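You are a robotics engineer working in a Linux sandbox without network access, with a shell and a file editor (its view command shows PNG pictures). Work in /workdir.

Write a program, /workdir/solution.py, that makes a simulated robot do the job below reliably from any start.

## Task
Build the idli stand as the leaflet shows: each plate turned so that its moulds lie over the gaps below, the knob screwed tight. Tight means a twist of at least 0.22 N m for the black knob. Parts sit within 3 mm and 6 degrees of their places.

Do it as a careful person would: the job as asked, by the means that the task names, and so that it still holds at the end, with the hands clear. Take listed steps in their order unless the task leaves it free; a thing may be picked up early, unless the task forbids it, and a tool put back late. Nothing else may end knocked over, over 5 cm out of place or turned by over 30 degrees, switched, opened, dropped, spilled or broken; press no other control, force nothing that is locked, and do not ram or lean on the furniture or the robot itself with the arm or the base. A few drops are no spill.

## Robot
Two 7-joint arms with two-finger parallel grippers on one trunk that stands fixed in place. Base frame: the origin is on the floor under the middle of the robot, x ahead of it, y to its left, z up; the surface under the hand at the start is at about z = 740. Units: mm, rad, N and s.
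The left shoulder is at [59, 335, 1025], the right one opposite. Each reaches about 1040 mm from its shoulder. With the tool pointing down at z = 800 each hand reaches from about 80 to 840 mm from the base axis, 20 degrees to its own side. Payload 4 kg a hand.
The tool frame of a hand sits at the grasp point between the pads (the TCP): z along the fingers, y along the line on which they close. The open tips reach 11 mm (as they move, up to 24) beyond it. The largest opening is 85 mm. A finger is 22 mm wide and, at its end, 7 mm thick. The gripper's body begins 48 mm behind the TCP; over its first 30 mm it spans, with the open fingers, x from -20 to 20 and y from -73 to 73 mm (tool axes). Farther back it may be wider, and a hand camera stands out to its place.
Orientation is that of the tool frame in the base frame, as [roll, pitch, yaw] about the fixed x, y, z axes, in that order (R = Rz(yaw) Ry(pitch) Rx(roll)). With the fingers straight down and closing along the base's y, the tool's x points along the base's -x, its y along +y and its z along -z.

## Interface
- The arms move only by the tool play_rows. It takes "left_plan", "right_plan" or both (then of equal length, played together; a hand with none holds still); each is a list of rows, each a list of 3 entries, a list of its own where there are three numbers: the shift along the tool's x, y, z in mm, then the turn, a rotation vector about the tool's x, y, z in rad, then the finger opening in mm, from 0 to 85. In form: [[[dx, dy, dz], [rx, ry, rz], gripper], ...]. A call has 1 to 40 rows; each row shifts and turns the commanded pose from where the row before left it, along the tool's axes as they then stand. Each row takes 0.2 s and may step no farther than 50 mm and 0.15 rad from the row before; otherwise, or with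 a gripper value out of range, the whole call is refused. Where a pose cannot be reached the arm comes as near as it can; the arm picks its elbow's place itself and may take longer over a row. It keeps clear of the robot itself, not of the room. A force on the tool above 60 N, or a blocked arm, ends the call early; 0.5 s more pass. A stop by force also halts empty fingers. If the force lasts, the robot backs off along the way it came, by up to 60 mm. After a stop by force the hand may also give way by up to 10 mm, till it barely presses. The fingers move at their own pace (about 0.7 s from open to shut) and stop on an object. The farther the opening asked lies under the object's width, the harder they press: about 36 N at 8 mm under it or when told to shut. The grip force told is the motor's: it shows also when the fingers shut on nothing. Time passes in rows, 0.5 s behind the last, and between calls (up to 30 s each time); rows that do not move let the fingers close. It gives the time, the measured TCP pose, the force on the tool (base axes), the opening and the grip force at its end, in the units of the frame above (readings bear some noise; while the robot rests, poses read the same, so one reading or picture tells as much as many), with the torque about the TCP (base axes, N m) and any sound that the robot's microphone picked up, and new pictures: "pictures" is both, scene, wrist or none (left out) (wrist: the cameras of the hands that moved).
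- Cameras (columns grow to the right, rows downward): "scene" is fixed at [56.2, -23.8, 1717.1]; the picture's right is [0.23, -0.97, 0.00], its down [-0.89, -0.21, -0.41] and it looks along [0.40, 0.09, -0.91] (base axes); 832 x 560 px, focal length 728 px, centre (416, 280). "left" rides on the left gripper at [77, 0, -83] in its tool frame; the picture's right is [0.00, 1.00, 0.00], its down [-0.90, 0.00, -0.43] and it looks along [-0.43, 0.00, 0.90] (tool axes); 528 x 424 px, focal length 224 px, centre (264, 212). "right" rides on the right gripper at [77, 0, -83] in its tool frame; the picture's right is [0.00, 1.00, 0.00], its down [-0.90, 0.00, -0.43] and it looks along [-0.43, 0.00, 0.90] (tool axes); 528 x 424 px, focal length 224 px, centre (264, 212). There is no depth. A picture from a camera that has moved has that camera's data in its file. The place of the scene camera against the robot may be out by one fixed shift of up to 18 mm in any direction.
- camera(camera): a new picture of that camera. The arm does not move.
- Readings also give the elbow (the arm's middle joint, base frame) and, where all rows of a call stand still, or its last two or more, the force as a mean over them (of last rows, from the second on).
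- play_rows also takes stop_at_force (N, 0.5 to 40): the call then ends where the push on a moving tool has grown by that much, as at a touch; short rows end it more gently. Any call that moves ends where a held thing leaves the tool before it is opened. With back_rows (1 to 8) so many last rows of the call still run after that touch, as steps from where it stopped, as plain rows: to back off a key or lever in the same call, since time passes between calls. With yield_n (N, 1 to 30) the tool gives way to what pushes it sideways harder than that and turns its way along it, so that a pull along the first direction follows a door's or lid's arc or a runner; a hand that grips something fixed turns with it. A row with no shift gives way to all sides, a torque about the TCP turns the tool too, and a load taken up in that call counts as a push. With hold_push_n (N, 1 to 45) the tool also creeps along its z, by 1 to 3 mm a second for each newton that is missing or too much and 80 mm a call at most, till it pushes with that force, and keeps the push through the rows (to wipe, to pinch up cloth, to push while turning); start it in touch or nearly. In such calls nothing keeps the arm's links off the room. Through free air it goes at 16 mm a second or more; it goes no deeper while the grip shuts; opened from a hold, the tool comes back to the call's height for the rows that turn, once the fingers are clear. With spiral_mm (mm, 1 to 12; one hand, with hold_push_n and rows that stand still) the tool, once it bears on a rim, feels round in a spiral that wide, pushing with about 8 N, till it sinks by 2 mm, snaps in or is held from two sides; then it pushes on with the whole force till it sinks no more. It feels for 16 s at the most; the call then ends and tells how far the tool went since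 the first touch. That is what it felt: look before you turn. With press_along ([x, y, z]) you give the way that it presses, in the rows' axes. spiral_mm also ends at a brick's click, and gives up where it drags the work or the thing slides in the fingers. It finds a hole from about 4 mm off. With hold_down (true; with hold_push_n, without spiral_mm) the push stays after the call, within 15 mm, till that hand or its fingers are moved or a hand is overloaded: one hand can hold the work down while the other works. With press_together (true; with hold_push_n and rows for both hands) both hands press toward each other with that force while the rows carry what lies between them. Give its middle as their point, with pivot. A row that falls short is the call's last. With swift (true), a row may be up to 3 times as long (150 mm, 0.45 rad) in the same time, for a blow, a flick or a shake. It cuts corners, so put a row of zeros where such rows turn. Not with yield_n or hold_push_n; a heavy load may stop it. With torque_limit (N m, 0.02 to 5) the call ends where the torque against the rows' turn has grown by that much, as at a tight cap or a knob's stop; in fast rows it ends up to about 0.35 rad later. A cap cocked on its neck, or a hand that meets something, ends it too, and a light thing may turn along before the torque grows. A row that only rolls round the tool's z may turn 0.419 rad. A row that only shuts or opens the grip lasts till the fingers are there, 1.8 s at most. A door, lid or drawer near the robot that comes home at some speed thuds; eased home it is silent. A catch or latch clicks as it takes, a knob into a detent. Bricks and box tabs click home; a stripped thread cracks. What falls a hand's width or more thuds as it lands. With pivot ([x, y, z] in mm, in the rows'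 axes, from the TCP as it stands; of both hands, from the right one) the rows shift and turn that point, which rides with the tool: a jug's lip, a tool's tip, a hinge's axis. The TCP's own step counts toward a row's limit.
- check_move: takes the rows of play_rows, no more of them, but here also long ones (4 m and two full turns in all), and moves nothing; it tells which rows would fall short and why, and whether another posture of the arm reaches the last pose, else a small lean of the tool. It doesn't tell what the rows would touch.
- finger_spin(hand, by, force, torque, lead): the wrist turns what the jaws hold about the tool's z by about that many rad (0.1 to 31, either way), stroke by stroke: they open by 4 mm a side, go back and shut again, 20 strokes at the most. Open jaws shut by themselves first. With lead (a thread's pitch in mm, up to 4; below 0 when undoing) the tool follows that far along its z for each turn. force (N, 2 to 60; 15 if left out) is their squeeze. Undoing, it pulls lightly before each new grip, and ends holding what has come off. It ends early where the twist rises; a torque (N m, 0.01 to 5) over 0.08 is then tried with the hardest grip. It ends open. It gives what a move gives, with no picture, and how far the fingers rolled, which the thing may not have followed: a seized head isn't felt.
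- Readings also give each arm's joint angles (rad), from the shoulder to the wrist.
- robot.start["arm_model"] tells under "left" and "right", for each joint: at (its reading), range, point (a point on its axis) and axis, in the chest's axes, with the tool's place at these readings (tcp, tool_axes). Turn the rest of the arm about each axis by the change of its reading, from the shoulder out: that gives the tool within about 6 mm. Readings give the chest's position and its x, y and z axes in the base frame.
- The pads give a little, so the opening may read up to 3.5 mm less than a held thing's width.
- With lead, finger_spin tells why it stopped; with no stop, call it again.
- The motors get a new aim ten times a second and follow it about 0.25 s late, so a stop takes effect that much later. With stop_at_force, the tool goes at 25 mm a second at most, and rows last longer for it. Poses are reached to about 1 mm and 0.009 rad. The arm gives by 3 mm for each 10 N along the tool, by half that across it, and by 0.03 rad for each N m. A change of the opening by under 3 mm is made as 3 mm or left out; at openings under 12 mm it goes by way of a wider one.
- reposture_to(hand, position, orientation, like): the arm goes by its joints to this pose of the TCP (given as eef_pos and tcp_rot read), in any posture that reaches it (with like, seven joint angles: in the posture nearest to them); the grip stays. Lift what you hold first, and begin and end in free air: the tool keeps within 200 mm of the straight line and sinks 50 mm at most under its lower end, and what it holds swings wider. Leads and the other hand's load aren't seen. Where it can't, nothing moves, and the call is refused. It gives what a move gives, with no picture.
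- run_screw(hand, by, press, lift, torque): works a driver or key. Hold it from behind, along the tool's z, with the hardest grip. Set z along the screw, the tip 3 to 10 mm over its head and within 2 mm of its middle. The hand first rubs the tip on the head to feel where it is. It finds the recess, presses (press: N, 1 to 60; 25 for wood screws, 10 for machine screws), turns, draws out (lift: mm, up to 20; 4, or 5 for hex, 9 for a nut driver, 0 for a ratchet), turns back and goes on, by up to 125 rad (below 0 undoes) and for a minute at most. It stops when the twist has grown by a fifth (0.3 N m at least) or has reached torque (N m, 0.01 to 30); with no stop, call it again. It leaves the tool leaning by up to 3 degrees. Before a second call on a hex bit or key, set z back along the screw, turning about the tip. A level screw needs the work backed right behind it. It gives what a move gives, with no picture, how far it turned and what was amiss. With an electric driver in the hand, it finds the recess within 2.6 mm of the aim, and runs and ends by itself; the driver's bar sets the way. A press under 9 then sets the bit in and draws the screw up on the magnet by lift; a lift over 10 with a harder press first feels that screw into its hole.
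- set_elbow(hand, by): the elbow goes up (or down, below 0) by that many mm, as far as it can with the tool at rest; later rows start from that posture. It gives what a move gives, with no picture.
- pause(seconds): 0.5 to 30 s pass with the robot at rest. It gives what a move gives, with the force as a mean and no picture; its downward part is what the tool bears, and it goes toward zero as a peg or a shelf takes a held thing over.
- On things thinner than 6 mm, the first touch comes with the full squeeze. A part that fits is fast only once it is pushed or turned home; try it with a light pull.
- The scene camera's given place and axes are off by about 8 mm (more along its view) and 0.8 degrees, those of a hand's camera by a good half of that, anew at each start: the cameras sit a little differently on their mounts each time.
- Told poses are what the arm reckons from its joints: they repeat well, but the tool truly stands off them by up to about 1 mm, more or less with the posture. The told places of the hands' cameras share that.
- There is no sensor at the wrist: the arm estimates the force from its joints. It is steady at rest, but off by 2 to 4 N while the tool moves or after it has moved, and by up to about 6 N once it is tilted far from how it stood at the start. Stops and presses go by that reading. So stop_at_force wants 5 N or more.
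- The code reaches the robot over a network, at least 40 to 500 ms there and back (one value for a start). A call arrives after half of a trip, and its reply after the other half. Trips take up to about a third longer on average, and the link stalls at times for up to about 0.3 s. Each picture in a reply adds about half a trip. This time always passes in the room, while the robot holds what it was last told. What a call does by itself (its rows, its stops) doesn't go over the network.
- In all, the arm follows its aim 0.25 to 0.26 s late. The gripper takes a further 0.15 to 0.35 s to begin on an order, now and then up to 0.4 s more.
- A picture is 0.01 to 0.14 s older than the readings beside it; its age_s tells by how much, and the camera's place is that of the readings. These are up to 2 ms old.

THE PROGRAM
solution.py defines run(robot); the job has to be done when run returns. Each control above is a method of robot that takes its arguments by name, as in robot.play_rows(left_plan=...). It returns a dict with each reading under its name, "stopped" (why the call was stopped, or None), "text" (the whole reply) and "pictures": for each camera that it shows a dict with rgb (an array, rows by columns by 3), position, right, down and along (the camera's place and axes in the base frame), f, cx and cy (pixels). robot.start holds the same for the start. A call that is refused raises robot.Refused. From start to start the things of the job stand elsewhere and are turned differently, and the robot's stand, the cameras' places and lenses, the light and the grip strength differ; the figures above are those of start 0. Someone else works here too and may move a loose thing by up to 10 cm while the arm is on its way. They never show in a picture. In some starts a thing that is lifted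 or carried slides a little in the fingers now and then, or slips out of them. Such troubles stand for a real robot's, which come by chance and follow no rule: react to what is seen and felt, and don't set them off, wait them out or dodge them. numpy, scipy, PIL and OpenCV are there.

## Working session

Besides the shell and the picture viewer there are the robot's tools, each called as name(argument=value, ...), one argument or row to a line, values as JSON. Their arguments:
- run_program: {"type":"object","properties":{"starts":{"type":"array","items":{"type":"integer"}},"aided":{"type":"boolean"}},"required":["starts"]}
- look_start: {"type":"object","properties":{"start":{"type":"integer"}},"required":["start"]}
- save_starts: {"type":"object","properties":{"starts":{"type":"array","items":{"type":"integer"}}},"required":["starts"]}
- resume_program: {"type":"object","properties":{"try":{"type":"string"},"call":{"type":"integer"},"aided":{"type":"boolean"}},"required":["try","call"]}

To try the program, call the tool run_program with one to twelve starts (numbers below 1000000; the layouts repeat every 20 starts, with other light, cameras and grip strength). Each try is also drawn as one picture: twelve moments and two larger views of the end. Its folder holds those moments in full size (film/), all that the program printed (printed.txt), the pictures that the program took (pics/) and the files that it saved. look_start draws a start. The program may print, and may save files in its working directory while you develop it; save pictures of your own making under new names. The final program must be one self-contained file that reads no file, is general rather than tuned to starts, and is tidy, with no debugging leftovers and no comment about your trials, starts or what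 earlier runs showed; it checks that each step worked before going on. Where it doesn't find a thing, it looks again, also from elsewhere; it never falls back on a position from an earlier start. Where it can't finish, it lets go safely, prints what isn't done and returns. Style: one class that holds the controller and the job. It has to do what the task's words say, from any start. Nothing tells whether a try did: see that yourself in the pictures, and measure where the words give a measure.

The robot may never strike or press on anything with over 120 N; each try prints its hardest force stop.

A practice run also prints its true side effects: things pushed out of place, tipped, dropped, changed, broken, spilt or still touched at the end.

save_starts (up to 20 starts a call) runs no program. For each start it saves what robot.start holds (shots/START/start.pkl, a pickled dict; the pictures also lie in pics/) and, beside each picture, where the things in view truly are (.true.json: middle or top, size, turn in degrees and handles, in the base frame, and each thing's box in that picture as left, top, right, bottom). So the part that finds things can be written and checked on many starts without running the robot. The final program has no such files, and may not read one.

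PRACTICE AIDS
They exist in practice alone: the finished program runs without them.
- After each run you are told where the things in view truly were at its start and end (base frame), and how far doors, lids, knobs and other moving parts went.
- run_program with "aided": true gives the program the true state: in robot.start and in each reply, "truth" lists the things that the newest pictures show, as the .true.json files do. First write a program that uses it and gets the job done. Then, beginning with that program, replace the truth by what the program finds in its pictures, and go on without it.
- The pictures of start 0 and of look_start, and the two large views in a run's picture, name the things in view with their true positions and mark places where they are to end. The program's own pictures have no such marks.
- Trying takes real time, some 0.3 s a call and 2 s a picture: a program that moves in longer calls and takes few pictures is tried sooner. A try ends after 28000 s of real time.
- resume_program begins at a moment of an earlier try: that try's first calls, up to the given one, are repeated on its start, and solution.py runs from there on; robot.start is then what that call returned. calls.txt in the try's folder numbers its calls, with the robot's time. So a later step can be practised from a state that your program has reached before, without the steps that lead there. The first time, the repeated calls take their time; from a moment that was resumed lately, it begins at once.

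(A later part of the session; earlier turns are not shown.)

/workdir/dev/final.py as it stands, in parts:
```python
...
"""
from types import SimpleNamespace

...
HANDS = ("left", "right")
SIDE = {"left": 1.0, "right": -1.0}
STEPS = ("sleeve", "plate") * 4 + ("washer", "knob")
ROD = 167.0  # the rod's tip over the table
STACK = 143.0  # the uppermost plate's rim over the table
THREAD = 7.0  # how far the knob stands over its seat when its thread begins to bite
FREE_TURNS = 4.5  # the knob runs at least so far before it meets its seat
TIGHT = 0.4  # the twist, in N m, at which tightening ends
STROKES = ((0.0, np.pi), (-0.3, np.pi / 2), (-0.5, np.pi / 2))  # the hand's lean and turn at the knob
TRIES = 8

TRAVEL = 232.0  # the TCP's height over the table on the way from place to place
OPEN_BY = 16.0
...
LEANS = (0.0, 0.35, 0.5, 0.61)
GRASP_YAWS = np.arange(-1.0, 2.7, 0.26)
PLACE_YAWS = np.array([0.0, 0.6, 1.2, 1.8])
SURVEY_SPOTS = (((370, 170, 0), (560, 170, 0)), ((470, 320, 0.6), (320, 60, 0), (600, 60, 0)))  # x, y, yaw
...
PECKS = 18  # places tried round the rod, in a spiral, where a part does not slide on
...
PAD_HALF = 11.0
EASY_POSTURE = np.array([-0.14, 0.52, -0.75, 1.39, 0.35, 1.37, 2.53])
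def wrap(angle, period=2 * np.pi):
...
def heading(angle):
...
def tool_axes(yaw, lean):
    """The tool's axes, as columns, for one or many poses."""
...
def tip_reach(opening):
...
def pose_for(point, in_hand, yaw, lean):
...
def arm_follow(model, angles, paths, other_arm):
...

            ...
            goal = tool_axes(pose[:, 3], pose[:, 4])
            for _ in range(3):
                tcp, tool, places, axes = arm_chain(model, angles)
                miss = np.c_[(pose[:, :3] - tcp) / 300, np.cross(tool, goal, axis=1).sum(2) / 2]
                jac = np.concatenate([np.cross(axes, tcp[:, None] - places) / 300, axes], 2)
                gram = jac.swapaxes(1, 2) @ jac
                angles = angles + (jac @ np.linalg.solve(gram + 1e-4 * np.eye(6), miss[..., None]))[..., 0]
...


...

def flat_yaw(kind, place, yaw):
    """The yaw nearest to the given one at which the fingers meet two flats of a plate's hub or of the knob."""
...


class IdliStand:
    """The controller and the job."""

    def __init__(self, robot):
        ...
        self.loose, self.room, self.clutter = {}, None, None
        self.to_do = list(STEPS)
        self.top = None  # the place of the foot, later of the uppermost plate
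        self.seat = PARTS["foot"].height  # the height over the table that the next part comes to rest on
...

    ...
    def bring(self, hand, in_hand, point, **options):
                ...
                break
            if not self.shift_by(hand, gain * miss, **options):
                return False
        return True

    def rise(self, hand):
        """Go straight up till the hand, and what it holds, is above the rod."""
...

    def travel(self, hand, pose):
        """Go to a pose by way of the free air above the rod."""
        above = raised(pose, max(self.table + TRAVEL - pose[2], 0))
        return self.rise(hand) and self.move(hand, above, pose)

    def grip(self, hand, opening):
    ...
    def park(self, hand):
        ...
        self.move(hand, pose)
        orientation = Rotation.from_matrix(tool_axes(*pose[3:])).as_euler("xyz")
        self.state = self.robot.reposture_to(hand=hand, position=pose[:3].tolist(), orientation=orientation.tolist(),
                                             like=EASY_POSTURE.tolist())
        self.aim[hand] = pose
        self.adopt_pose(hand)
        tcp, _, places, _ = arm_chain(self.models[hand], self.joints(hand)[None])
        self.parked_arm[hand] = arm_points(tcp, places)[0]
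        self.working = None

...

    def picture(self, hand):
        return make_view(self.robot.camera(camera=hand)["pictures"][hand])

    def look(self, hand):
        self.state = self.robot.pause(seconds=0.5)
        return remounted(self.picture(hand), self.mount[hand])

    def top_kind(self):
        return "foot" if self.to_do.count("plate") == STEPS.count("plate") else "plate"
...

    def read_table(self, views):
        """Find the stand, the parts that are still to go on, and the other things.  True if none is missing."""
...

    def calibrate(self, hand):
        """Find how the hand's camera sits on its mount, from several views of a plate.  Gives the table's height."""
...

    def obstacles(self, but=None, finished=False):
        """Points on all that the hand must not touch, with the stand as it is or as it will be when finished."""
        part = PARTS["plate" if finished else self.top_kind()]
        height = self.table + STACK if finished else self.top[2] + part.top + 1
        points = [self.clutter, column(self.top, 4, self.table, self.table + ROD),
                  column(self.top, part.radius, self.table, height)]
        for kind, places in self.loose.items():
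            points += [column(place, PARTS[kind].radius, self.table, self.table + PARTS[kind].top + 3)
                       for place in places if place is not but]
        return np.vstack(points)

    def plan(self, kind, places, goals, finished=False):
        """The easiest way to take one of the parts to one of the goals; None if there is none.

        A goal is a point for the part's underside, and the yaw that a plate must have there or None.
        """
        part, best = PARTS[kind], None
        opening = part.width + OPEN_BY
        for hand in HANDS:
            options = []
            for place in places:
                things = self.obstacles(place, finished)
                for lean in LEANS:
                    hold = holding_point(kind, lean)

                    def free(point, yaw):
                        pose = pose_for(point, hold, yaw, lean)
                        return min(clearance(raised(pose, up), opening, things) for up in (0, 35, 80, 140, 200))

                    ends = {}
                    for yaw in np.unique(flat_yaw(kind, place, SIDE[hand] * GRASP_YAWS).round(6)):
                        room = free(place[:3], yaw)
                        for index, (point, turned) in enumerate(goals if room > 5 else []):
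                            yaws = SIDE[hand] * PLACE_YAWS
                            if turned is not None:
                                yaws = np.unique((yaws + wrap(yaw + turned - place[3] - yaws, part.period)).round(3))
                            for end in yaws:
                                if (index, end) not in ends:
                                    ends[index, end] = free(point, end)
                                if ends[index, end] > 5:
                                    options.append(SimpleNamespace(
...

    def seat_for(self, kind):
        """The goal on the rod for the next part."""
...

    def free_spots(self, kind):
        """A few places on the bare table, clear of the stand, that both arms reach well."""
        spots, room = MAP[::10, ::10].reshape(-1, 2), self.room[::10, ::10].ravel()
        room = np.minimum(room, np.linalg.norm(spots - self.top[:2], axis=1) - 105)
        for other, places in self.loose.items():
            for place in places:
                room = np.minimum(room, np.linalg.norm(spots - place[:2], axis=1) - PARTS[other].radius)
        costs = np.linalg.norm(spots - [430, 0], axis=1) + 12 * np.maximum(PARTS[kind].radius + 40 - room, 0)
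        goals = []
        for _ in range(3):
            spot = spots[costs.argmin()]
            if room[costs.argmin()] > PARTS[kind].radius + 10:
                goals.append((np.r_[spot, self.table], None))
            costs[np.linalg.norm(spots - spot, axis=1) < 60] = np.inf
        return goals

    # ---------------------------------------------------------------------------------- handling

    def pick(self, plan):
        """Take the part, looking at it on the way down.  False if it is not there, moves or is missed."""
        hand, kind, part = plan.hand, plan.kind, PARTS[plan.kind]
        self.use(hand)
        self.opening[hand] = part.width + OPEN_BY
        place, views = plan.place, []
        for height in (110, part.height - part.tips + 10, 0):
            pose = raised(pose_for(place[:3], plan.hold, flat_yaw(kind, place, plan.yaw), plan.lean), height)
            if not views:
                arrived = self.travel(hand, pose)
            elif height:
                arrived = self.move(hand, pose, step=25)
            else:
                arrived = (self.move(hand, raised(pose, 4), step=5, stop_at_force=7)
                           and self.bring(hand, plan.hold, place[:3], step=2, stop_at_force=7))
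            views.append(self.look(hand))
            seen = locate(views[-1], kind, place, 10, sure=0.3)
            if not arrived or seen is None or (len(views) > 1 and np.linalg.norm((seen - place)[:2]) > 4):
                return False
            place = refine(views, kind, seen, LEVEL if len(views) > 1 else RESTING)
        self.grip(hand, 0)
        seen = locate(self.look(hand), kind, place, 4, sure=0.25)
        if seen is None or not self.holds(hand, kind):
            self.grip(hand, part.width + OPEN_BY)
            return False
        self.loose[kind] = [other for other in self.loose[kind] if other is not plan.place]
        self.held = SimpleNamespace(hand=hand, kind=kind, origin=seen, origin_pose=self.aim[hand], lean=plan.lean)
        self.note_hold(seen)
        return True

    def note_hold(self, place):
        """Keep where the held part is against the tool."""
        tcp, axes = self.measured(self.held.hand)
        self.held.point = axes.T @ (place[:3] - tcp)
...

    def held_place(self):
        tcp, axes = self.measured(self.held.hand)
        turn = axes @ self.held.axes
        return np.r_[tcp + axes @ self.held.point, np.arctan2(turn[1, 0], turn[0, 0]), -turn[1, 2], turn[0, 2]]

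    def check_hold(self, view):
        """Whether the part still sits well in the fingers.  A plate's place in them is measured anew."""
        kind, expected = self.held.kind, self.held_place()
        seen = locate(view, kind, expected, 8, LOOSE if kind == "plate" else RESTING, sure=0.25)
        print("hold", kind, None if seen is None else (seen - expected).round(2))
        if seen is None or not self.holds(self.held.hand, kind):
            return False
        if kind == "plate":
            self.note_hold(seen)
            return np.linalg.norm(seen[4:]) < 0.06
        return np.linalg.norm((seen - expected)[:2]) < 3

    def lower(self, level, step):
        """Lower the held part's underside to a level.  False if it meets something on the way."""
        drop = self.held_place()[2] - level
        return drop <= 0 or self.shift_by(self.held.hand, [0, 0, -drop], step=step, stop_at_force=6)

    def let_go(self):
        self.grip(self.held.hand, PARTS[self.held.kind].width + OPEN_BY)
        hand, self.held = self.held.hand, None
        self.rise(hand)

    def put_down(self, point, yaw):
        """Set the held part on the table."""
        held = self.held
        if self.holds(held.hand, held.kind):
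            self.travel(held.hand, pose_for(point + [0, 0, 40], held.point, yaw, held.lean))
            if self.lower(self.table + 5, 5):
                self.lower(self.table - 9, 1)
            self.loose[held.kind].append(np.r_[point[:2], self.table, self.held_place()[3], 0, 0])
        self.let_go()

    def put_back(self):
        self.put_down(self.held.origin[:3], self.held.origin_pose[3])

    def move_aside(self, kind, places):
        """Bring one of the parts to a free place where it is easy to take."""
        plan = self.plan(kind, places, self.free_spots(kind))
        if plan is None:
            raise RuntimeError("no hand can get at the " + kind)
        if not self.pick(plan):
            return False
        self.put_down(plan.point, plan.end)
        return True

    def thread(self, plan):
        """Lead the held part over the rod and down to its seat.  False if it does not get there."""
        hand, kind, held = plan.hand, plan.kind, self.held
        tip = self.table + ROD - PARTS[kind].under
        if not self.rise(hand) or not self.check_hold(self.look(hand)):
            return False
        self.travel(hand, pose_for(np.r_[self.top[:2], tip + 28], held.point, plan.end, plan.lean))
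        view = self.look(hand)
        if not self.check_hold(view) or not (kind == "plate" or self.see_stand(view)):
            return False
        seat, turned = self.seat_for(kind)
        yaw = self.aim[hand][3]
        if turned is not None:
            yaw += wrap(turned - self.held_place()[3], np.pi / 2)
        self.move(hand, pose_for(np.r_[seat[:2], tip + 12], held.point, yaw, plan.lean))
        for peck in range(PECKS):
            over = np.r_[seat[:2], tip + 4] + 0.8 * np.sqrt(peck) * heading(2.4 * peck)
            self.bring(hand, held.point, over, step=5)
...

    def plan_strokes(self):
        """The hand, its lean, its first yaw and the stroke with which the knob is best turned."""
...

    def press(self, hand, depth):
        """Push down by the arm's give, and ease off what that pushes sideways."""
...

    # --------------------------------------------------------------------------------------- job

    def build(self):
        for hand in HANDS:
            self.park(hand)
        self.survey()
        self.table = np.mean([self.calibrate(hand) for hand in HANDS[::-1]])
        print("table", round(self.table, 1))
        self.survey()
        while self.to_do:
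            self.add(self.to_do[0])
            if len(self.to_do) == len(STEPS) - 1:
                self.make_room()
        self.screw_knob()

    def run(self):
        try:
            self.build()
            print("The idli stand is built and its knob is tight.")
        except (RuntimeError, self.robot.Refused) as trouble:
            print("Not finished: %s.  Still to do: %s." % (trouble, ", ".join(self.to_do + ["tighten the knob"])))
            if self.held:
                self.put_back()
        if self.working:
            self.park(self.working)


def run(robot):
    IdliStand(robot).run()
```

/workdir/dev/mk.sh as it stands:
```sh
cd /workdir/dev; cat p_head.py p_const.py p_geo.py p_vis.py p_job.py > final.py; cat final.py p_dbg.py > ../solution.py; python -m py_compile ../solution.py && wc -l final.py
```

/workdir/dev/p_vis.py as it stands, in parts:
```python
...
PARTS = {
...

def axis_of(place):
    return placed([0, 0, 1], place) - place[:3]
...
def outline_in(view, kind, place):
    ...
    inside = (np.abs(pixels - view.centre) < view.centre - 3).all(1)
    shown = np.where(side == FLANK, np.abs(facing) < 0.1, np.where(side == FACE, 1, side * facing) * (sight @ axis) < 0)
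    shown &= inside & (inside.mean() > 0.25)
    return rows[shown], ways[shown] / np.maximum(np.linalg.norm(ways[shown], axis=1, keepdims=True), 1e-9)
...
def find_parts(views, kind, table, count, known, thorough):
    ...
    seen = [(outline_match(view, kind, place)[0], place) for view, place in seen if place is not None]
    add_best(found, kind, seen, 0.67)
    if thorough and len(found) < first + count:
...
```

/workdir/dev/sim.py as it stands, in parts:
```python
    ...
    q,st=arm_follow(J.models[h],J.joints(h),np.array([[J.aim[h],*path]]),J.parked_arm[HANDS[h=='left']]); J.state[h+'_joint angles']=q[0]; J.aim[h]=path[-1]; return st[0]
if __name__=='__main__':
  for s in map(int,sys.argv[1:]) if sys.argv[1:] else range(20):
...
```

```bash
cd /workdir/dev; python - <<'E'
s=open('p_vis.py').read()
s=s.replace("add_best(found, kind, seen, 0.67)",'add_best(found, kind, seen, 0.78 if kind == "plate" else 0.67)')
open('p_vis.py','w').write(s)

s=open('p_const.py').read()
s=s.replace('''TIGHT = 0.4  # the twist, in N m, at which tightening ends
''','''TIGHT = 0.22  # the least twist of the knob, in N m
SURELY_TIGHT = 0.7  # twist readings are noisy: tightening goes on till their excess over TIGHT adds up to this
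''')
s=s.replace('''TRIES = 8
''','''TRIES = 8
SURVEYS = 25
''')
s=s.replace('''GRASP_YAWS =''','''RIGHTING_LEANS = (0.7, -0.87)  # a quarter turn from either is a lean that keeps the hand off the table
GRASP_YAWS =''')
open('p_const.py','w').write(s)

s=open('p_job.py').read()
def rep(a,b,n=1):
    global s
    assert s.count(a)>=1,a
    s=s.replace(a,b)
def between(a,b,new):
    global s
    i=s.index(a); j=s.index(b,i); s=s[:i]+new+s[j:]

between('def flat_yaw','class IdliStand','''def fitting_yaw(kind, place, yaw):
    """The yaw nearest to the given one at which the pads lie flat on the part."""
    if askew(place):
        axis = axis_of(place)
        off, allowed = wrap(np.arctan2(axis[1], axis[0]) - yaw, np.pi), 0.04 / np.hypot(axis[0], axis[1])
        return yaw + off - np.clip(off, -allowed, allowed)
    if PARTS[kind].period:
        return yaw + wrap(place[3] + PARTS[kind].period / 2 - np.pi / 8 - yaw, np.pi / 4)
    return yaw


def grasp_pose(kind, place, yaw, lean, table):
    """The pose in which a part is gripped, such that the hand has this lean once the part is upright."""
    axis = axis_of(place)
    pitch = lean + np.arctan2(-axis @ heading(yaw), axis[2])
    pose = pose_for(place[:3], holding_point(kind, lean), yaw, pitch)
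    if askew(place):
        under = tip_reach(PARTS[kind].width) * np.cos(pitch) + PAD_HALF * abs(np.sin(pitch))
        pose[2] = max(pose[2], table + under + 1)
    return pose


''')
rep('''        self.to_do = list(STEPS)
''','''        self.surveys = 0
        self.to_do = list(STEPS)
''')
rep('''            if not self.shift_by(hand, gain * miss, **options):
                return False
        return True
''','''            if not self.shift_by(hand, gain * miss, **options):
                return False
        self.aim[hand] = np.r_[self.measured(hand)[0], self.aim[hand][3:]]
        return True
''')
between('        orientation = Rotation.from_matrix(tool_axes(*pose','        tcp, _, places','''        orientation = Rotation.from_matrix(tool_axes(*pose[3:])).as_euler("xyz")
        with suppress(self.robot.Refused):
            self.state = self.robot.reposture_to(hand=hand, position=pose[:3].tolist(),
                                                 orientation=orientation.tolist(), like=EASY_POSTURE.tolist())
            self.aim[hand] = pose
            self.adopt_pose(hand)
''')
between('    def picture(self','    def top_kind','''    def look(self, hand):
        self.state = self.robot.pause(seconds=0.5)
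        return remounted(make_view(self.robot.camera(camera=hand)["pictures"][hand]), self.mount[hand])

''')
between('    def read_table','    def calibrate','''    def read_table(self, views, thorough):
        """Find the stand, the parts that are still to go on, and the other things.  True if none is missing."""
        if self.top_kind() == "foot":
            stands = find_parts(views, "foot", self.table, 1, [], thorough)
            self.top = stands[0] if stands else self.top
        else:
            stands = any(self.see_stand(view) for view in views)
        if self.top is None:
            return False
        known = [(self.top_kind(), self.top - [0, 0, down, 0, 0, 0])
                 for down in np.arange(0, self.top[2] - self.table + 10, 34)]
        for kind in ("plate", "knob", "washer", "sleeve"):
            count = self.to_do.count(kind)
            self.loose[kind] = find_parts(views, kind, self.table, count, known, thorough) if count else []
            known += [(kind, place) for place in self.loose[kind]]
        spots = [(place, PARTS[kind].radius) for kind, place in known]
        self.room, self.clutter = map_table(views, self.table, spots + [(self.top, 120)])
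        return stands and all(len(places) == self.to_do.count(kind) for kind, places in self.loose.items())

    def survey(self):
        """Look over the table with both hands, and from further places if something is missing."""
        self.surveys += 1
        if self.surveys > SURVEYS:
            raise RuntimeError("too many attempts have failed")
        views = []
        for spots, thorough in zip(SURVEY_SPOTS, (False, True)):
            for hand in sorted(HANDS, key=lambda name: name != self.working):
                self.use(hand)
                self.opening[hand] = 85.0
                for x, y, yaw in spots:
                    self.travel(hand, np.array([x, SIDE[hand] * y, self.table + 310, SIDE[hand] * yaw, 0]))
                    views.append(self.look(hand))
            if self.read_table(views, thorough):
                return
        if self.top is None:
            raise RuntimeError("the foot is nowhere to be seen")
        if self.to_do and not self.loose[self.to_do[0]]:
            raise RuntimeError("the next %s is nowhere to be seen" % self.to_do[0])

''')
rep('''        for _ in range(3):
            things = self.obstacles()
''','''        for _ in range(3):
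            if not self.loose["plate"]:
                break
            things = self.obstacles()
''')
between('    def obstacles','    def seat_for','''    def obstacles(self, but=None, finished=False):
        """Points on all that the hand must not touch, with the stand as it is or as it will be when finished."""
        part = PARTS["plate" if finished else self.top_kind()]
        height = self.table + STACK if finished else self.top[2] + part.top + 1
        points = [self.clutter, column(self.top, 4, self.table, self.table + ROD),
                  column(self.top, part.radius, self.table, height)]
        for kind, places in self.loose.items():
            shape = column([0, 0], PARTS[kind].radius, 0, PARTS[kind].top + 3)
            points += [placed(shape, place) for place in places if place is not but]
        return np.vstack(points)

    def options(self, hand, kind, place, goals, finished):
        """The ways in which a hand has room to take a part to one of the goals.

        A goal is a point for the part's underside, and the yaw that a plate must have there or None.
        """
        part, things = PARTS[kind], self.obstacles(place, finished)

        def room_at(pose):
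            return min(clearance(raised(pose, up), part.width + OPEN_BY, things) for up in (0, 35, 80, 140, 200))

        for lean in RIGHTING_LEANS if kind == "sleeve" and askew(place) else LEANS:
            end_rooms = {}
            for yaw in np.unique(fitting_yaw(kind, place, SIDE[hand] * GRASP_YAWS).round(6)):
                grasp = grasp_pose(kind, place, yaw, lean, self.table)
                room = room_at(grasp) if -0.95 < grasp[4] < 0.78 else 0
                for index, (point, turned) in enumerate(goals if room > (12 if finished else 3) else []):
                    yaws = SIDE[hand] * PLACE_YAWS
                    if turned is not None:
                        yaws = np.unique((yaws + wrap(yaw + turned - place[3] - yaws, part.period)).round(3))
                    for end_yaw in yaws:
                        end = pose_for(point, holding_point(kind, lean), end_yaw, lean)
                        if (index, end_yaw) not in end_rooms:
                            end_rooms[index, end_yaw] = room_at(end)
                        if end_rooms[index, end_yaw] > 5:
                            yield SimpleNamespace(hand=hand, kind=kind, place=place, point=point, lean=lean,
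                                                  grasp=grasp, end=end, room=room)

    def plan(self, kind, places, goals, finished=False):
        """The easiest way to take one of the parts to one of the goals; None if there is none."""
        best, least = None, np.inf
        for hand in HANDS:
            options = [option for place in places for option in self.options(hand, kind, place, goals, finished)]
            paths = [[self.above(option.grasp), option.grasp, self.above(option.grasp), self.above(option.end),
                      option.end] for option in options]
            for option, strain in zip(options, self.strains(hand, paths) if options else []):
                from_stand = np.linalg.norm((option.place - self.top)[:2]) - PARTS[kind].radius
                cost = (2 * strain ** 2 + 0.5 * abs(option.lean) + 0.05 * abs(option.end[3] - option.grasp[3])
                        + 2.5 / option.room + 0.1 * (hand != self.working) + min(from_stand, 130) / 40)
                if strain < 1 and cost < least:
                    best, least = option, cost
        return best

    def hemmed_in(self, kind, place):
        """Whether a small part would be hard to take beside the finished stack of plates."""
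        over_rod = np.r_[self.top[:2], self.table + ROD], None
        return (kind != "plate" and np.linalg.norm((place - self.top)[:2]) < 170
                and self.plan(kind, [place], [over_rod], finished=True) is None)

''')
rep('''        above = raised(pose, max(self.table + TRAVEL - pose[2], 0))
        return self.rise(hand) and self.move(hand, above, pose)
''','''        return self.rise(hand) and self.move(hand, self.above(pose), pose)
''')
rep('''    def rise(self, hand):''','''    def above(self, pose):
        return raised(pose, max(self.table + TRAVEL - pose[2], 0))

    def rise(self, hand):''')
rep("np.linalg.norm(spots - self.top[:2], axis=1) - 105)","np.linalg.norm(spots - self.top[:2], axis=1) - max(185 - 1.1 * radius, 105) + 50 * 0)")
between('    def free_spots','    # ---------------------------------------------------------------------------------- handling','''    def free_spots(self, kind):
        """A few places on the bare table, clear of the stand, that both arms reach well."""
        spots, room = MAP[::10, ::10].reshape(-1, 2), self.room[::10, ::10].ravel()
        for other, places in self.loose.items():
            for place in places:
                room = np.minimum(room, np.linalg.norm(spots - place[:2], axis=1) - PARTS[other].radius)
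        room = (room - PARTS[kind].radius) * (np.linalg.norm(spots - self.top[:2], axis=1) > 180)
        costs = np.linalg.norm(spots - [430, 0], axis=1) + 12 * np.maximum(40 - room, 0)
        costs[room < 10] = np.inf
        goals = []
        while len(goals) < 3 and np.isfinite(costs.min()):
            spot = spots[costs.argmin()]
            goals.append((np.r_[spot, self.table], None))
            costs[np.linalg.norm(spots - spot, axis=1) < 60] = np.inf
        return goals

''')
between('    def pick(self','    def note_hold','''    def pick(self, plan):
        """Take the part, looking at it on the way down.  False if it is not there, moves or is missed."""
        hand, kind, part = plan.hand, plan.kind, PARTS[plan.kind]
        self.use(hand)
        self.opening[hand] = part.width + OPEN_BY
        place, views = plan.place, []
        slack = LOOSE if kind == "plate" else LYING if askew(place) else RESTING
        for height in (110, part.height - part.tips + 10, 0):
            pose = grasp_pose(kind, place, fitting_yaw(kind, place, plan.grasp[3]), plan.lean, self.table)
            if not views:
                arrived = self.travel(hand, raised(pose, height))
            elif height:
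                arrived = self.move(hand, raised(pose, height), step=25)
            else:
                in_hand = (place[:3] - pose[:3]) @ tool_axes(*pose[3:])
                arrived = (self.move(hand, raised(pose, 4), step=5, stop_at_force=7)
                           and self.bring(hand, in_hand, place[:3], step=2, stop_at_force=7))
            views.append(self.look(hand))
            seen = locate(views[-1], kind, place, 10, slack, sure=0.3)
            if not arrived or seen is None or (len(views) > 1 and np.linalg.norm((seen - place)[:2]) > 4):
                return False
            place = refine(views, kind, seen, LEVEL if len(views) > 1 and slack is RESTING else slack)
        self.grip(hand, 0)
        seen = locate(self.look(hand), kind, place, 4, slack, sure=0.25)
        if seen is None or not self.holds(hand, kind):
            self.grip(hand, part.width + OPEN_BY)
            return False
        self.loose[kind] = [other for other in self.loose[kind] if other is not plan.place]
        self.held = SimpleNamespace(hand=hand, kind=kind, lean=plan.lean, origin=seen, origin_yaw=pose[3])
        self.note_hold(seen)
        return True

''')
between('    def held_place','    def lower','''    def held_place(self):
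        tcp, axes = self.measured(self.held.hand)
        return place_from(tcp + axes @ self.held.point, axes @ self.held.axes)

    def lift(self):
        """Lift the held part above the rod, drawing a plate out from under the others first."""
        away = (self.held.origin - self.top)[:2]
        out = 170 - np.linalg.norm(away)
        if self.held.kind == "plate" and out > 0:
            self.shift_by(self.held.hand, np.r_[away / np.linalg.norm(away), 0.6] * min(out, 50), step=10)
        return self.rise(self.held.hand) and self.holds(self.held.hand, self.held.kind)

    def check_hold(self, view, allowed):
        """Measure the part's place in the fingers anew.  False if it is gone, askew or has slid more than allowed."""
        kind, place = self.held.kind, self.held_place()
        slid = drop_of(view, kind, place)
        if slid is None or not self.holds(self.held.hand, kind):
            return False
        place[2] -= slid if slid > 3 or kind == "plate" else 0
        if kind == "plate":
            place = locate(view, kind, place, 4, LOOSE, sure=0.25)
            if place is None:
                return False
        self.note_hold(place)
        return slid <= allowed and not askew(place)

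''')
between('    def put_down','    def plan_strokes','''    def put_down(self, point, yaw):
        """Set the held part upright on the table.  False if it is lost or does not get down there."""
        held, down = self.held, False
        if self.holds(held.hand, held.kind):
            self.travel(held.hand, pose_for(point + [0, 0, 40], held.point, yaw, held.lean))
        if self.holds(held.hand, held.kind):
            down = self.lower(self.table + 9, 5) and not self.lower(self.table - 9, 1)
            self.loose[held.kind].append(np.r_[point[:2], self.table, self.held_place()[3], 0, 0])
        self.let_go()
        return down

    def put_back(self):
        self.put_down(np.r_[self.held.origin[:2], self.table], self.held.origin_yaw)

    def move_aside(self, kind, places):
        """Try to set one of the parts upright at a free place.  False if no hand can get at it."""
        plan = self.plan(kind, places, self.free_spots(kind))
        if plan is None:
            return False
        done = self.pick(plan)
        if done:
            self.lift()
            done = self.put_down(plan.point, plan.end[3])
        if not done:
            self.survey()
        return True

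    def tidy(self, before_plate):
        """Stand up the parts that have fallen, and move away those that a plate would hem in."""
        for _ in range(TRIES):
            untidy = ((kind, place) for kind, places in self.loose.items() for place in places
                      if askew(place) or (before_plate and self.hemmed_in(kind, place)))
            if not any(self.move_aside(kind, [place]) for kind, place in untidy):
                return

    # ---------------------------------------------------------------------------------- building

    def line_up(self, plan):
        """Carry the held part to just above the rod, a plate turned as it must lie.  False if that fails."""
        hand, kind, held = plan.hand, plan.kind, self.held
        tip, yaw = self.table + ROD - PARTS[kind].under, plan.end[3]
        if not (self.lift() and self.check_hold(self.look(hand), 3 if kind == "plate" else 10)
                and self.travel(hand, pose_for(np.r_[self.top[:2], tip + 28], held.point, yaw, plan.lean))):
            return False
        view = self.look(hand)
        if not self.check_hold(view, 10) or not (kind == "plate" or self.see_stand(view)):
            return False
        turned = self.seat_for(kind)[1]
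        if turned is not None:
            yaw += wrap(turned - self.held_place()[3], np.pi / 2)
        return self.move(hand, pose_for(np.r_[self.top[:2], tip + 12], held.point, yaw, plan.lean))

    def thread(self):
        """Lead the held part down the rod till it is felt to rest on its seat.  False if it does not get there."""
        hand, kind = self.held.hand, self.held.kind
        tip, seat = self.table + ROD - PARTS[kind].under, self.seat_for(kind)[0]
        for peck in range(PECKS):
            over = np.r_[seat[:2], tip + 4] + 0.8 * np.sqrt(peck) * heading(2.4 * peck)
            self.bring(hand, self.held.point, over, step=5)
            if self.lower(max(tip - 20, seat[2] + 5), 2):
                for _ in range(3):
                    if self.lower(seat[2] + 5, 5):
                        break
                if self.lower(seat[2] - 12, 1):
                    return False
            height = self.held_place()[2] - seat[2]
            if not self.holds(hand, kind) or height < -7:
                return False
            if height < 1.5:
                return True
            self.shift_by(hand, [0, 0, tip + 4 - self.held_place()[2]], step=8)
        return False

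    def settle_plate(self, plan, place):
        """See that the plate just put on has its moulds over the gaps below, and turn it if it has not."""
        turned = None if self.to_do.count("plate") == STEPS.count("plate") - 1 else self.top[3] + np.pi / 4
        self.top = np.r_[self.top[:2], plan.point[2], place[3], 0, 0]
        for _ in range(3):
            if not self.see_stand(self.look(plan.hand)):
                self.survey()
            off = 0 if turned is None else wrap(turned - self.top[3], np.pi / 2)
            if abs(off) < 0.06:
                return
            if self.pick(SimpleNamespace(**{**vars(plan), "place": self.top, "grasp": plan.end})):
                yaw = self.aim[plan.hand][3] + off
                self.move(plan.hand, pose_for(self.held_place()[:3], self.held.point, yaw, plan.lean))
                self.let_go()
        raise RuntimeError("a plate does not lie with its moulds over the gaps below")

    def put_on(self, plan):
        """Take a part and put it on the stand.  False if it did not get there."""
        kind, part = plan.kind, PARTS[plan.kind]
        if kind == "plate":
            self.use(plan.hand)
            self.travel(plan.hand, self.above(plan.end))
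            if not self.see_stand(self.look(plan.hand)):
                return False
        if not self.pick(plan):
            return False
        if not (self.line_up(plan) and self.thread()):
            self.put_back()
            return False
        place = self.held_place()
        self.let_go()
        self.to_do.pop(0)
        if kind != "knob":
            self.seat += part.height - part.under
        if kind == "plate":
            self.settle_plate(plan, place)
        return True

    def add(self, kind):
        """Put the next part on the stand, looking over the table again whenever that fails."""
        for _ in range(TRIES):
            if not self.loose[kind]:
                self.survey()
            self.tidy(before_plate=kind == "plate")
            plan = self.plan(kind, [place for place in self.loose[kind] if not askew(place)], [self.seat_for(kind)])
            if plan is not None:
                if self.put_on(plan):
                    return
                self.survey()
            elif self.working:
                self.park(self.working)
            elif not self.move_aside(kind, self.loose[kind]):
                raise RuntimeError("no hand can get at the " + kind)
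        raise RuntimeError("the %s did not go onto the rod" % kind)

    # ---------------------------------------------------------------------------------- screwing

''')
between('    def press(self','    # --------------------------------------------------------------------------------------- job','''    def take_knob(self, hand, hold, yaw, lean, level, push):
        """Grip the knob and push down on it by so much of the arm's give, so that the stand does not turn along."""
        self.move(hand, pose_for(np.r_[self.top[:2], level], hold, yaw, lean))
        self.see_stand(self.look(hand))
        self.bring(hand, hold, np.r_[self.top[:2], level])
        self.grip(hand, 0)
        if not self.holds(hand, "knob"):
            raise RuntimeError("the knob is not on the rod")
        before = np.array(self.state[hand + "_ft_force"])
        self.shift_by(hand, [0, 0, -push], step=4)
        for _ in range(2):
            sideways = (self.state[hand + "_ft_force"] - before) * [1, 1, 0]
            if np.linalg.norm(sideways) > 3:
                self.shift_by(hand, 0.3 * sideways)

    def turn_knob(self, hand, hold, by):
        """Turn the gripped knob clockwise.  Gives the twist that the hand then reads."""
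        axis, (yaw, lean) = self.aim[hand][:3] + self.aim_axes[hand] @ hold, self.aim[hand][3:]
        turns = np.linspace(0, by, int(by / 0.12) + 2)[1:]
        self.move(hand, *[pose_for(axis, hold, yaw - turn, lean) for turn in turns])
        return self.state[hand + "_ft_torque"][2]

    def release_knob(self, hand):
        self.shift_by(hand, self.measured(hand)[0] - self.aim[hand][:3], step=4)
        self.grip(hand, PARTS["knob"].width + OPEN_BY)

    def view_knob(self, hand, hold, yaw, lean):
        """Hover over the knob and look at it and the stand.  Gives the knob's place, or None."""
        for _ in range(3):
            before = self.top
            self.use(hand)
            self.opening[hand] = PARTS["knob"].width + OPEN_BY
            self.travel(hand, pose_for(self.seat_for("knob")[0] + [0, 0, 45], hold, yaw, lean))
            view = self.look(hand)
            if not self.see_stand(view):
                self.survey()
            elif np.linalg.norm((self.top - before)[:2]) < 10:
                place = np.r_[self.top[:2], self.table + self.seat, 0, 0, 0]
                place[2] -= drop_of(view, "knob", place) or 0
                return locate(view, "knob", place, 3, sure=0.25)
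        raise RuntimeError("the stand is not seen")

    def screw_knob(self):
        """Run the knob down in whole strokes, then turn it on in small steps while reading its twist."""
        hand, lean, yaw, stroke = self.plan_strokes()
        hold, idle, excess = holding_point("knob", lean), [], 0.0
        seen = self.view_knob(hand, hold, yaw, lean)
        yaw = yaw if seen is None else fitting_yaw("knob", seen, yaw)
        for turns in np.arange(0, 10, stroke / (2 * np.pi)):
            level = self.table + self.seat + max(THREAD - turns, 0)
            self.take_knob(hand, hold, yaw, lean, level, 3 if turns < FREE_TURNS else 19)
            if turns < FREE_TURNS:
                idle.append(self.turn_knob(hand, hold, stroke))
            else:
                for _ in range(round(stroke / KNOB_STEP)):
                    excess = max(excess + self.turn_knob(hand, hold, KNOB_STEP) - np.median(idle) - TIGHT, 0)
                    if excess > SURELY_TIGHT:
                        break
            self.release_knob(hand)
            if excess > SURELY_TIGHT:
                seen = self.view_knob(hand, hold, yaw, lean)
                if seen is not None and seen[2] > self.table + self.seat + 4:
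                    raise RuntimeError("the knob is tight but not down on the washer")
                return
        raise RuntimeError("the knob did not get tight")

''')
between('    def build(self','def run(robot)','''    def build(self):
        for hand in HANDS:
            self.park(hand)
        self.survey()
        self.table = np.mean([self.calibrate(hand) for hand in HANDS[::-1]])
        self.survey()
        while self.to_do:
            self.add(self.to_do[0])
        self.screw_knob()

    def run(self):
        try:
            self.build()
            print("The idli stand is built and its knob is tight.")
        except (RuntimeError, self.robot.Refused) as trouble:
            print("Not finished: %s.  Still to do: %s." % (trouble, ", ".join(self.to_do + ["tighten the knob"])))
            if self.held:
                self.put_back()
            if self.working:
                self.grip(self.working, self.state[self.working + "_finger_gap"] * 0 + 60)
        if self.working:
            self.park(self.working)


''')
s=s.replace('''            if self.working:
                self.grip(self.working, self.state[self.working + "_finger_gap"] * 0 + 60)
''','''            elif self.working and not self.opening[self.working]:
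                self.release_knob(self.working)
''')
open('p_job.py','w').write(s)

s=open('p_vis.py').read()
s=s.replace('''def axis_of(place):''','''def place_from(origin, turn):
    """The place of a part whose axes are the columns of a matrix."""
    about = np.cross([0, 0, 1], turn[:, 2])
    tilt = about * np.arccos(min(turn[2, 2], 1)) / max(np.linalg.norm(about), 1e-9)
    upright = Rotation.from_rotvec(-tilt).as_matrix() @ turn
    return np.r_[origin, np.arctan2(upright[1, 0], upright[0, 0]), tilt[:2]]


def axis_of(place):''')
open('p_vis.py','w').write(s)
s=open('p_const.py').read()
s=s.replace("STROKES = (","KNOB_STEP = np.pi / 28  # the knob's turn from one twist reading to the next\nSTROKES = (")
open('p_const.py','w').write(s)
s=open('p_head.py').read()
s=s.replace("from types import","from contextlib import suppress\nfrom types import")
open('p_head.py','w').write(s)
E
cat > p_dbg.py <<'E'

# ---- development wrapper
import pickle as _pk, sys as _sys, time as _tm
class _Log:
    def __init__(s, robot):
        s._r = robot; s.Refused = robot.Refused; s.start = robot.start; s.log = [('start', {}, s._pack(robot.start), [])]
    def _pack(s, r):
        r = dict(r); r['pictures'] = {k: dict(v, rgb=cv2.imencode('.png', v['rgb'])[1].tobytes()) for k, v in (r.get('pictures') or {}).items()}
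        return r
    def __getattr__(s, n):
        f = getattr(s._r, n)
        def call(**k):
            fr = _sys._getframe(1); st = []
            while fr and fr.f_code.co_name != 'run':
                if fr.f_code.co_name not in ('_w', '<genexpr>'): st.append(fr.f_code.co_name)
                fr = fr.f_back
            r = f(**k); s.log.append((n, k, s._pack(r), st[::-1])); return r
        return call
def _spy(name, after, before=lambda s, *a, **k: None):
    old = getattr(IdliStand, name)
    def _w(s, *a, **k):
        b = before(s, *a, **k); r = old(s, *a, **k); t = after(s, r, b, *a, **k)
        if t is not None: print(name, *t)
        return r
    setattr(IdliStand, name, _w)
_r = lambda x, n=1: np.round(np.asarray(x, float), n).tolist()
_spy('calibrate', lambda s, r, b, h: (h, _r(r), _r(s.mount[h], 5)))
_spy('read_table', lambda s, r, b, v, th: (th, bool(r), None if s.top is None else _r(s.top[:2], 0), {k: [_r(p[:2], 0) + ([_r(p[2], 0), _r(np.linalg.norm(p[4:]), 2)] if askew(p) else []) for p in P] for k, P in s.loose.items()}))
_spy('pick', lambda s, r, b, p: (r, p.kind, p.hand, _r(p.place[:2], 0), p.lean, _r(p.grasp[3:], 2), _r(p.end[3], 2), _r(p.room), _r(s.held.origin, 3) if r else ''))
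_spy('check_hold', lambda s, r, b, v, al: (r, s.held.kind, _r(s.held_place()[:3] - b[:3]), _r(s.held_place()[4:], 3)), lambda s, *a: s.held_place())
_spy('thread', lambda s, r, b: (r, s.held.kind, _r(s.held_place()[2] - s.seat_for(s.held.kind)[0][2]), 'pecks', sum(1 for l in s.robot.log[b:] if l[2].get('stopped')) - 1), lambda s: len(s.robot.log))
_spy('settle_plate', lambda s, r, b, *a: (_r(np.degrees(wrap(s.top[3] - b - np.pi / 4, np.pi / 2))) if s.to_do.count('plate') < 3 else 0.0,), lambda s, *a: s.top[3])
_spy('put_down', lambda s, r, b, p, y: (r, _r(p, 0)))
_spy('turn_knob', lambda s, r, b, h, hold, by: (_r(by, 2), r, s.state[h + '_ft_force'][2], _r(s.top[:2], 0), _r(np.degrees(s.top[3]), 0)))
_spy('view_knob', lambda s, r, b, *a: (None if r is None else _r(r[2] - s.table - s.seat), _r(s.top[:2], 0), _r(np.degrees(s.top[3]), 0)))
_run = run
def run(robot):
    w = _Log(robot)
    import builtins
    out = []; real = builtins.print
    def pr(*a):
        out.append('%d ' % (len(w.log) - 1) + ' '.join(map(str, a)))
    globals()['print'] = pr
    try: _run(w)
    finally:
        _pk.dump(w.log, open('log.pkl', 'wb')); open('notes.txt', 'w').write('\n'.join(out) + '\n'); real(out[-1])
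E
sh mk.sh; python -m pyflakes final.py 2>/dev/null; awk 'length>120{print FILENAME": "FNR}' final.py; grep -n "flat_yaw\|self.path\|plan.yaw\|plan.hold\|\.press\|50 \* 0" final.py
```

```text
1128 final.py
final.py: 372
```

```bash
cd /workdir/dev; python - <<'E'
s=open('p_vis.py').read()
s=s.replace('''    shown = np.where(side == FLANK, np.abs(facing) < 0.1, np.where(side == FACE, 1, side * facing) * (sight @ axis) < 0)
''','''    edge_on = np.where(side == FACE, 1, side * facing) * (sight @ axis) < 0
    shown = np.where(side == FLANK, np.abs(facing) < 0.1, edge_on)
''').replace('edge_on','ring_shown')
open('p_vis.py','w').write(s)
s=open('sim.py').read()
s=s[:s.index("if __name__")]+'''
def path(J,p): return [J.above(p.grasp),p.grasp,J.above(p.grasp),J.above(p.end),p.end]
if __name__=='__main__':
  for s in map(int,sys.argv[1:]) if sys.argv[1:] else range(20):
    J=setup(s); out=[]; t0=time.time()
    def do(p):
        J.use(p.hand); P=path(J,p); st=follow(J,p.hand,P+[P[3]]); J.loose[p.kind]=[o for o in J.loose[p.kind] if o is not p.place]; return st
    def aside(kind,places):
        p=J.plan(kind,places,J.free_spots(kind))
        if p is None: out.append('NOASIDE'); return False
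        st=do(p); J.loose[kind].append(np.r_[p.point,p.place[3]+p.end[3]-p.grasp[3],0,0]); out.append(f'[{kind[0]} {st:.1f}]'); return True
    def put_on(p):
        kind=p.kind; st=do(p); out.append(f'{kind[0]}{p.hand[0].upper()}{p.lean:.1f}/{st:.1f}'+(f'!{p.room:.0f}' if p.room<10 else '')); J.to_do.pop(0)
        if kind!='knob': J.seat+=PARTS[kind].height-PARTS[kind].under
        if kind=='plate': J.top=np.r_[p.point,p.place[3]+p.end[3]-p.grasp[3],0,0]
        return True
    J.move_aside=aside; J.survey=lambda:None; J.put_on=put_on
    try:
        while J.to_do: J.add(J.to_do[0])
    except (RuntimeError,KeyError) as e: out.append(repr(e))
    print(s,J.top[:2],' '.join(out),round(time.time()-t0),flush=True)
'''
open('sim.py','w').write(s)
E
sh mk.sh; (python sim.py 0 1 2 3 4 5 6 7 8 9 > a.txt & python sim.py 10 11 12 13 14 15 16 17 18 19 > b.txt; wait); cat a.txt b.txt
cat > sim2.py <<'E'
exec(open('sim.py').read().split("if __name__")[0])
rng=np.random.default_rng(0); ok=[]
for s in range(20):
    J=setup(s)
    for k,p0 in enumerate(list(J.loose['sleeve'])[:2]):
        a=rng.uniform(0,6.28); p=np.r_[p0[:2],749,0,np.pi/2*np.cos(a),np.pi/2*np.sin(a)]; J.loose['sleeve'][k]=p
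        r=J.plan('sleeve',[p],J.free_spots('sleeve'))
        q=np.r_[p[:3]+22*axis_of(p),0,-p[4:]]; J.loose['sleeve'][k]=q; r2=J.plan('sleeve',[q],J.free_spots('sleeve'))
        J.loose['sleeve'][k]=p0
        f=lambda r:None if r is None else (r.hand[0],r.lean,round(r.grasp[3],1),round(J.strains(r.hand,[path(J,r)])[0],2))
        print(s,p[:2],f(r),f(r2))
E
python sim2.py | sed 's/np.float64//g'
```

```text
1129 final.py
0 [509. -12.] sL0.6/0.1 pL0.6/0.1 sL0.6/0.0 pL0.5/0.0 sL0.5/0.0 pL0.0/0.1 sL0.0/0.0!10 pR0.0/0.1 wR0.3/0.1 kR0.0/0.0 13
1 [416.  -2.] sR0.6/0.3 [s 0.0] [w 0.2] pR0.6/0.0 sR0.6/0.1 pR0.5/0.0 sR0.5/0.2 pL0.0/0.0 sL0.0/0.0!10 pL0.0/0.3 wR0.0/0.2 kR0.0/0.0 13
2 [508. -45.] sR0.6/0.0 [k 0.0] pL0.6/0.0 sL0.6/0.0 pL0.5/0.1 sL0.5/0.0 pR0.0/0.0 sL0.0/0.1 pL0.3/0.0 wL0.0/0.0!7 kL0.0/0.0 12
3 [475.  96.] sL0.6/0.0 [w 0.0] pL0.6/0.0 sR0.6/0.2!7 pL0.5/0.0 sL0.5/0.0 pL0.0/0.0 sL0.0/0.1 pL0.3/0.0 wL0.0/0.0 kL0.0/0.0 11
4 [441.  17.] sR0.6/0.1 [s 0.1] pR0.6/0.0 sR0.6/0.1 pR0.5/0.0 sL0.5/0.0 pL0.0/0.0 sR0.0/0.0!9 pR0.0/0.1 wR0.0/0.0 kR0.3/0.1 12
5 [557.  25.] sL0.6/0.0 pL0.6/0.0 sL0.6/0.0 pL0.5/0.2 sL0.5/0.0 pR0.0/0.1 sR0.0/0.1 pR0.0/0.1 wR0.0/0.1 kR0.0/0.1 8
6 [537. 108.] sL0.6/0.0 pL0.6/0.0 sL0.6/0.0 pL0.5/0.0 sL0.5/0.0 pL0.3/0.1 sL0.0/0.1 pL0.3/0.1 wL0.0/0.0 kL0.0/0.2 7
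7 [455.  15.] sL0.6/0.2 [s 0.0] pL0.6/0.0 sL0.6/0.0 pL0.5/0.1 sL0.5/0.0 pL0.0/0.2 sL0.0/0.2 pL0.3/0.2 wR0.0/0.1 kR0.0/0.0 15
8 [583.  14.] sR0.6/0.2!6 [w 0.1] pR0.6/0.1 sR0.6/0.1 pL0.5/0.1 sL0.5/0.0 pL0.0/0.1 sL0.0/0.1 pL0.0/0.1 wL0.0/0.1 kL0.3/0.0 10
9 [473.  28.] sL0.6/0.0 pL0.6/0.0 sL0.6/0.0 pL0.5/0.0 sL0.5/0.0 pR0.0/0.0 sR0.0/0.0 pR0.3/0.1 wR0.3/0.0 kR0.0/0.0 10
10 [455. 100.] sL0.6/0.1 [s 0.0] [k 0.0] pL0.6/0.0 sL0.6/0.1 pL0.5/0.0 sL0.5/0.0 pL0.0/0.0 sR0.0/0.1 pR0.3/0.2 wR0.0/0.0 kR0.0/0.0 14
11 [660.  -6.] sR0.6/0.0 pR0.6/0.2 sR0.6/0.0 pR0.5/0.1 sR0.5/0.1 pR0.3/0.1 sR0.3/0.0 pR0.3/0.0 wR0.3/0.0 kR0.3/0.0 9
12 [ 393. -117.] sL0.6/0.1 pL0.6/0.0 sL0.6/0.0 pR0.5/0.0 sL0.5/0.5 pR0.0/0.0 sL0.0/0.4!9 pR0.3/0.1 wR0.3/0.0 kR0.6/0.2 13
13 [441.  25.] sL0.6/0.0!8 pL0.6/0.2 sL0.6/0.0 pL0.5/0.1 sL0.5/0.0 pL0.0/0.0 sL0.0/0.0 pR0.0/0.2 wR0.0/0.1 kL0.3/0.0 11
14 [503. 100.] sL0.6/0.0 pR0.6/0.2 sR0.6/0.1 pR0.5/0.0 sR0.5/0.1 pR0.0/0.1 sL0.0/0.0 pL0.3/0.0 wL0.0/0.0 kL0.0/0.4 10
15 [548. -26.] sL0.6/0.0 [k 0.4] pR0.6/0.0 sR0.6/0.0 pR0.5/0.0 sR0.5/0.0 pL0.0/0.1 sL0.0/0.2 pL0.0/0.2 wL0.0/0.1 kL0.0/0.1 9
16 [507.  69.] sL0.6/0.1 pL0.6/0.0 sL0.6/0.0 pL0.5/0.2 sL0.5/0.1 pL0.0/0.0 sR0.0/0.0 pR0.0/0.0 wR0.0/0.0 kR0.0/0.0 9
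17 [613. -67.] sR0.6/0.0 [k 0.0] pR0.6/0.0 sR0.6/0.0 pR0.5/0.2 sR0.5/0.1 pR0.3/0.1 sR0.0/0.1 pR0.5/0.0 wR0.0/0.1 kR0.0/0.1 11
18 [621. -70.] sL0.6/0.2 [s 0.1] pL0.6/0.2 sL0.6/0.1 pL0.5/0.0 sL0.5/0.0 pR0.0/0.1 sR0.0/0.1 pL0.3/0.1 wL0.3/0.1 kR0.0/0.1 9
19 [455.   0.] sL0.6/0.1 [s 0.2] [k 0.2] [s 0.1] pL0.6/0.0 sL0.6/0.0 pL0.5/0.1 sL0.5/0.0 pL0.0/0.0 sL0.0/0.1 pL0.3/0.1 wL0.0/0.0 kL0.0/0.2!9 14
0 [341. -10.] ('r', -0.87, (-0.7), (0.28)) ('r', 0.7, (-0.8), (0.0))
0 [354.  79.] None ('r', -0.87, (0.1), (0.36))
1 [306.  53.] ('r', 0.7, (-1.3), (0.6)) None
1 [537.  85.] ('r', 0.7, (-1.5), (0.06)) ('l', 0.7, (1.6), (0.14))
2 [312. -34.] None ('l', 0.7, (0.4), (0.04))
2 [ 404. -117.] None ('l', 0.7, (1.1), (0.04))
3 [365.  41.] ('r', -0.87, (-0.9), (0.74)) None
3 [282. 106.] ('r', -0.87, (-0.2), (0.61)) None
4 [294.  43.] None ('r', 0.7, (-1.3), (0.7))
4 [582. -17.] ('r', 0.7, (-1.9), (0.6)) ('l', 0.7, (1.2), (0.28))
5 [251.  29.] ('l', -0.87, (0.4), (0.53)) ('l', -0.87, (3.5), (0.43))
5 [278. -26.] None None
6 [321. 120.] None ('l', 0.7, (0.6), (0.0))
6 [430.  28.] ('r', 0.7, (-1.3), (0.01)) None
7 [586.  70.] ('r', -0.87, (-0.1), (0.14)) None
7 [353.  -3.] None None
8 [397. -60.] ('l', -0.87, (0.7), (0.36)) None
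8 [399. -20.] ('r', -0.87, (-1.3), (0.84)) None
9 [289.  60.] ('l', -0.87, (3.4), (0.36)) None
9 [271.   8.] None ('l', -0.87, (1.0), (0.71))
10 [326.  78.] ('r', 0.7, (-1.4), (0.69)) None
10 [584. 146.] None None
11 [318. -61.] ('r', -0.87, (-0.5), (0.57)) ('r', 0.7, (-0.5), (0.0))
11 [409. -87.] None ('r', 0.7, (-0.7), (0.0))
12 [275.  11.] ('r', -0.87, (-0.8), (0.75)) None
12 [397.  21.] ('l', -0.87, (3.9), (0.23)) ('l', -0.87, (0.8), (0.23))
13 [283. -13.] None ('r', -0.87, (-1.6), (0.97))
13 [289. 101.] ('l', -0.87, (1.5), (0.7)) None
14 [635. 175.] ('r', -0.87, (-0.4), (0.54)) None
14 [298. 152.] None ('r', 0.7, (-0.6), (0.15))
15 [389. -91.] ('r', -0.87, (-0.4), (0.32)) ('r', 0.7, (-0.4), (0.19))
15 [340. 106.] ('l', -0.87, (4.0), (0.17)) ('l', -0.87, (0.9), (0.26))
16 [288. 215.] None None
16 [619.  75.] None None
17 [ 514. -138.] ('l', 0.7, (1.7), (0.28)) ('r', 0.7, (-1.5), (0.01))
17 [ 425. -144.] None ('l', -0.87, (0.3), (0.31))
18 [598.  60.] ('l', 0.7, (1.4), (0.13)) None
18 [524.  86.] ('l', 0.7, (4.0), (0.7)) ('l', 0.7, (0.9), (0.21))
19 [585.  -4.] ('r', 0.7, (-1.9), (0.58)) ('l', 0.7, (1.2), (0.26))
19 [353. -50.] None ('l', -0.87, (0.6), (0.51))
```

```bash
cd /workdir/dev; python - <<'E'
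s=open('p_job.py').read()
def rep(a,b):
    global s
    assert s.count(a)==1,a
    s=s.replace(a,b)
rep("def options(self, hand, kind, place, goals, finished):","def options(self, hand, kind, listed, goals, finished):")
rep("part, things = PARTS[kind], self.obstacles(place, finished)\n","""part, things = PARTS[kind], self.obstacles(listed, finished)
        grips = [(listed, lean) for lean in LEANS]
        if kind == "sleeve" and askew(listed):
            other_end = np.r_[placed([0, 0, part.height], listed), 0, -listed[4:]]
            grips = [(place, lean) for place in (listed, other_end) for lean in RIGHTING_LEANS]
""")
rep("""        for lean in RIGHTING_LEANS if kind == "sleeve" and askew(place) else LEANS:
""","""        for place, lean in grips:
""")
rep("""kind=kind, place=place, point=point, lean=lean,
                                                  grasp=grasp, end=end, room=room)""","""kind=kind, listed=listed, place=place, point=point,
                                                  lean=lean, grasp=grasp, end=end, room=room)""")
rep("if other is not plan.place]","if other is not plan.listed]")
open('p_job.py','w').write(s)
E
sh mk.sh; python sim.py 3
```

```text
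1133 final.py
3 [475.  96.] sL0.6/0.0 [w 0.0] pL0.6/0.0 sR0.6/0.2!7 pL0.5/0.0 sL0.5/0.0 pL0.0/0.0 sL0.0/0.1 pL0.3/0.0 wL0.0/0.0 kL0.0/0.0 11
```

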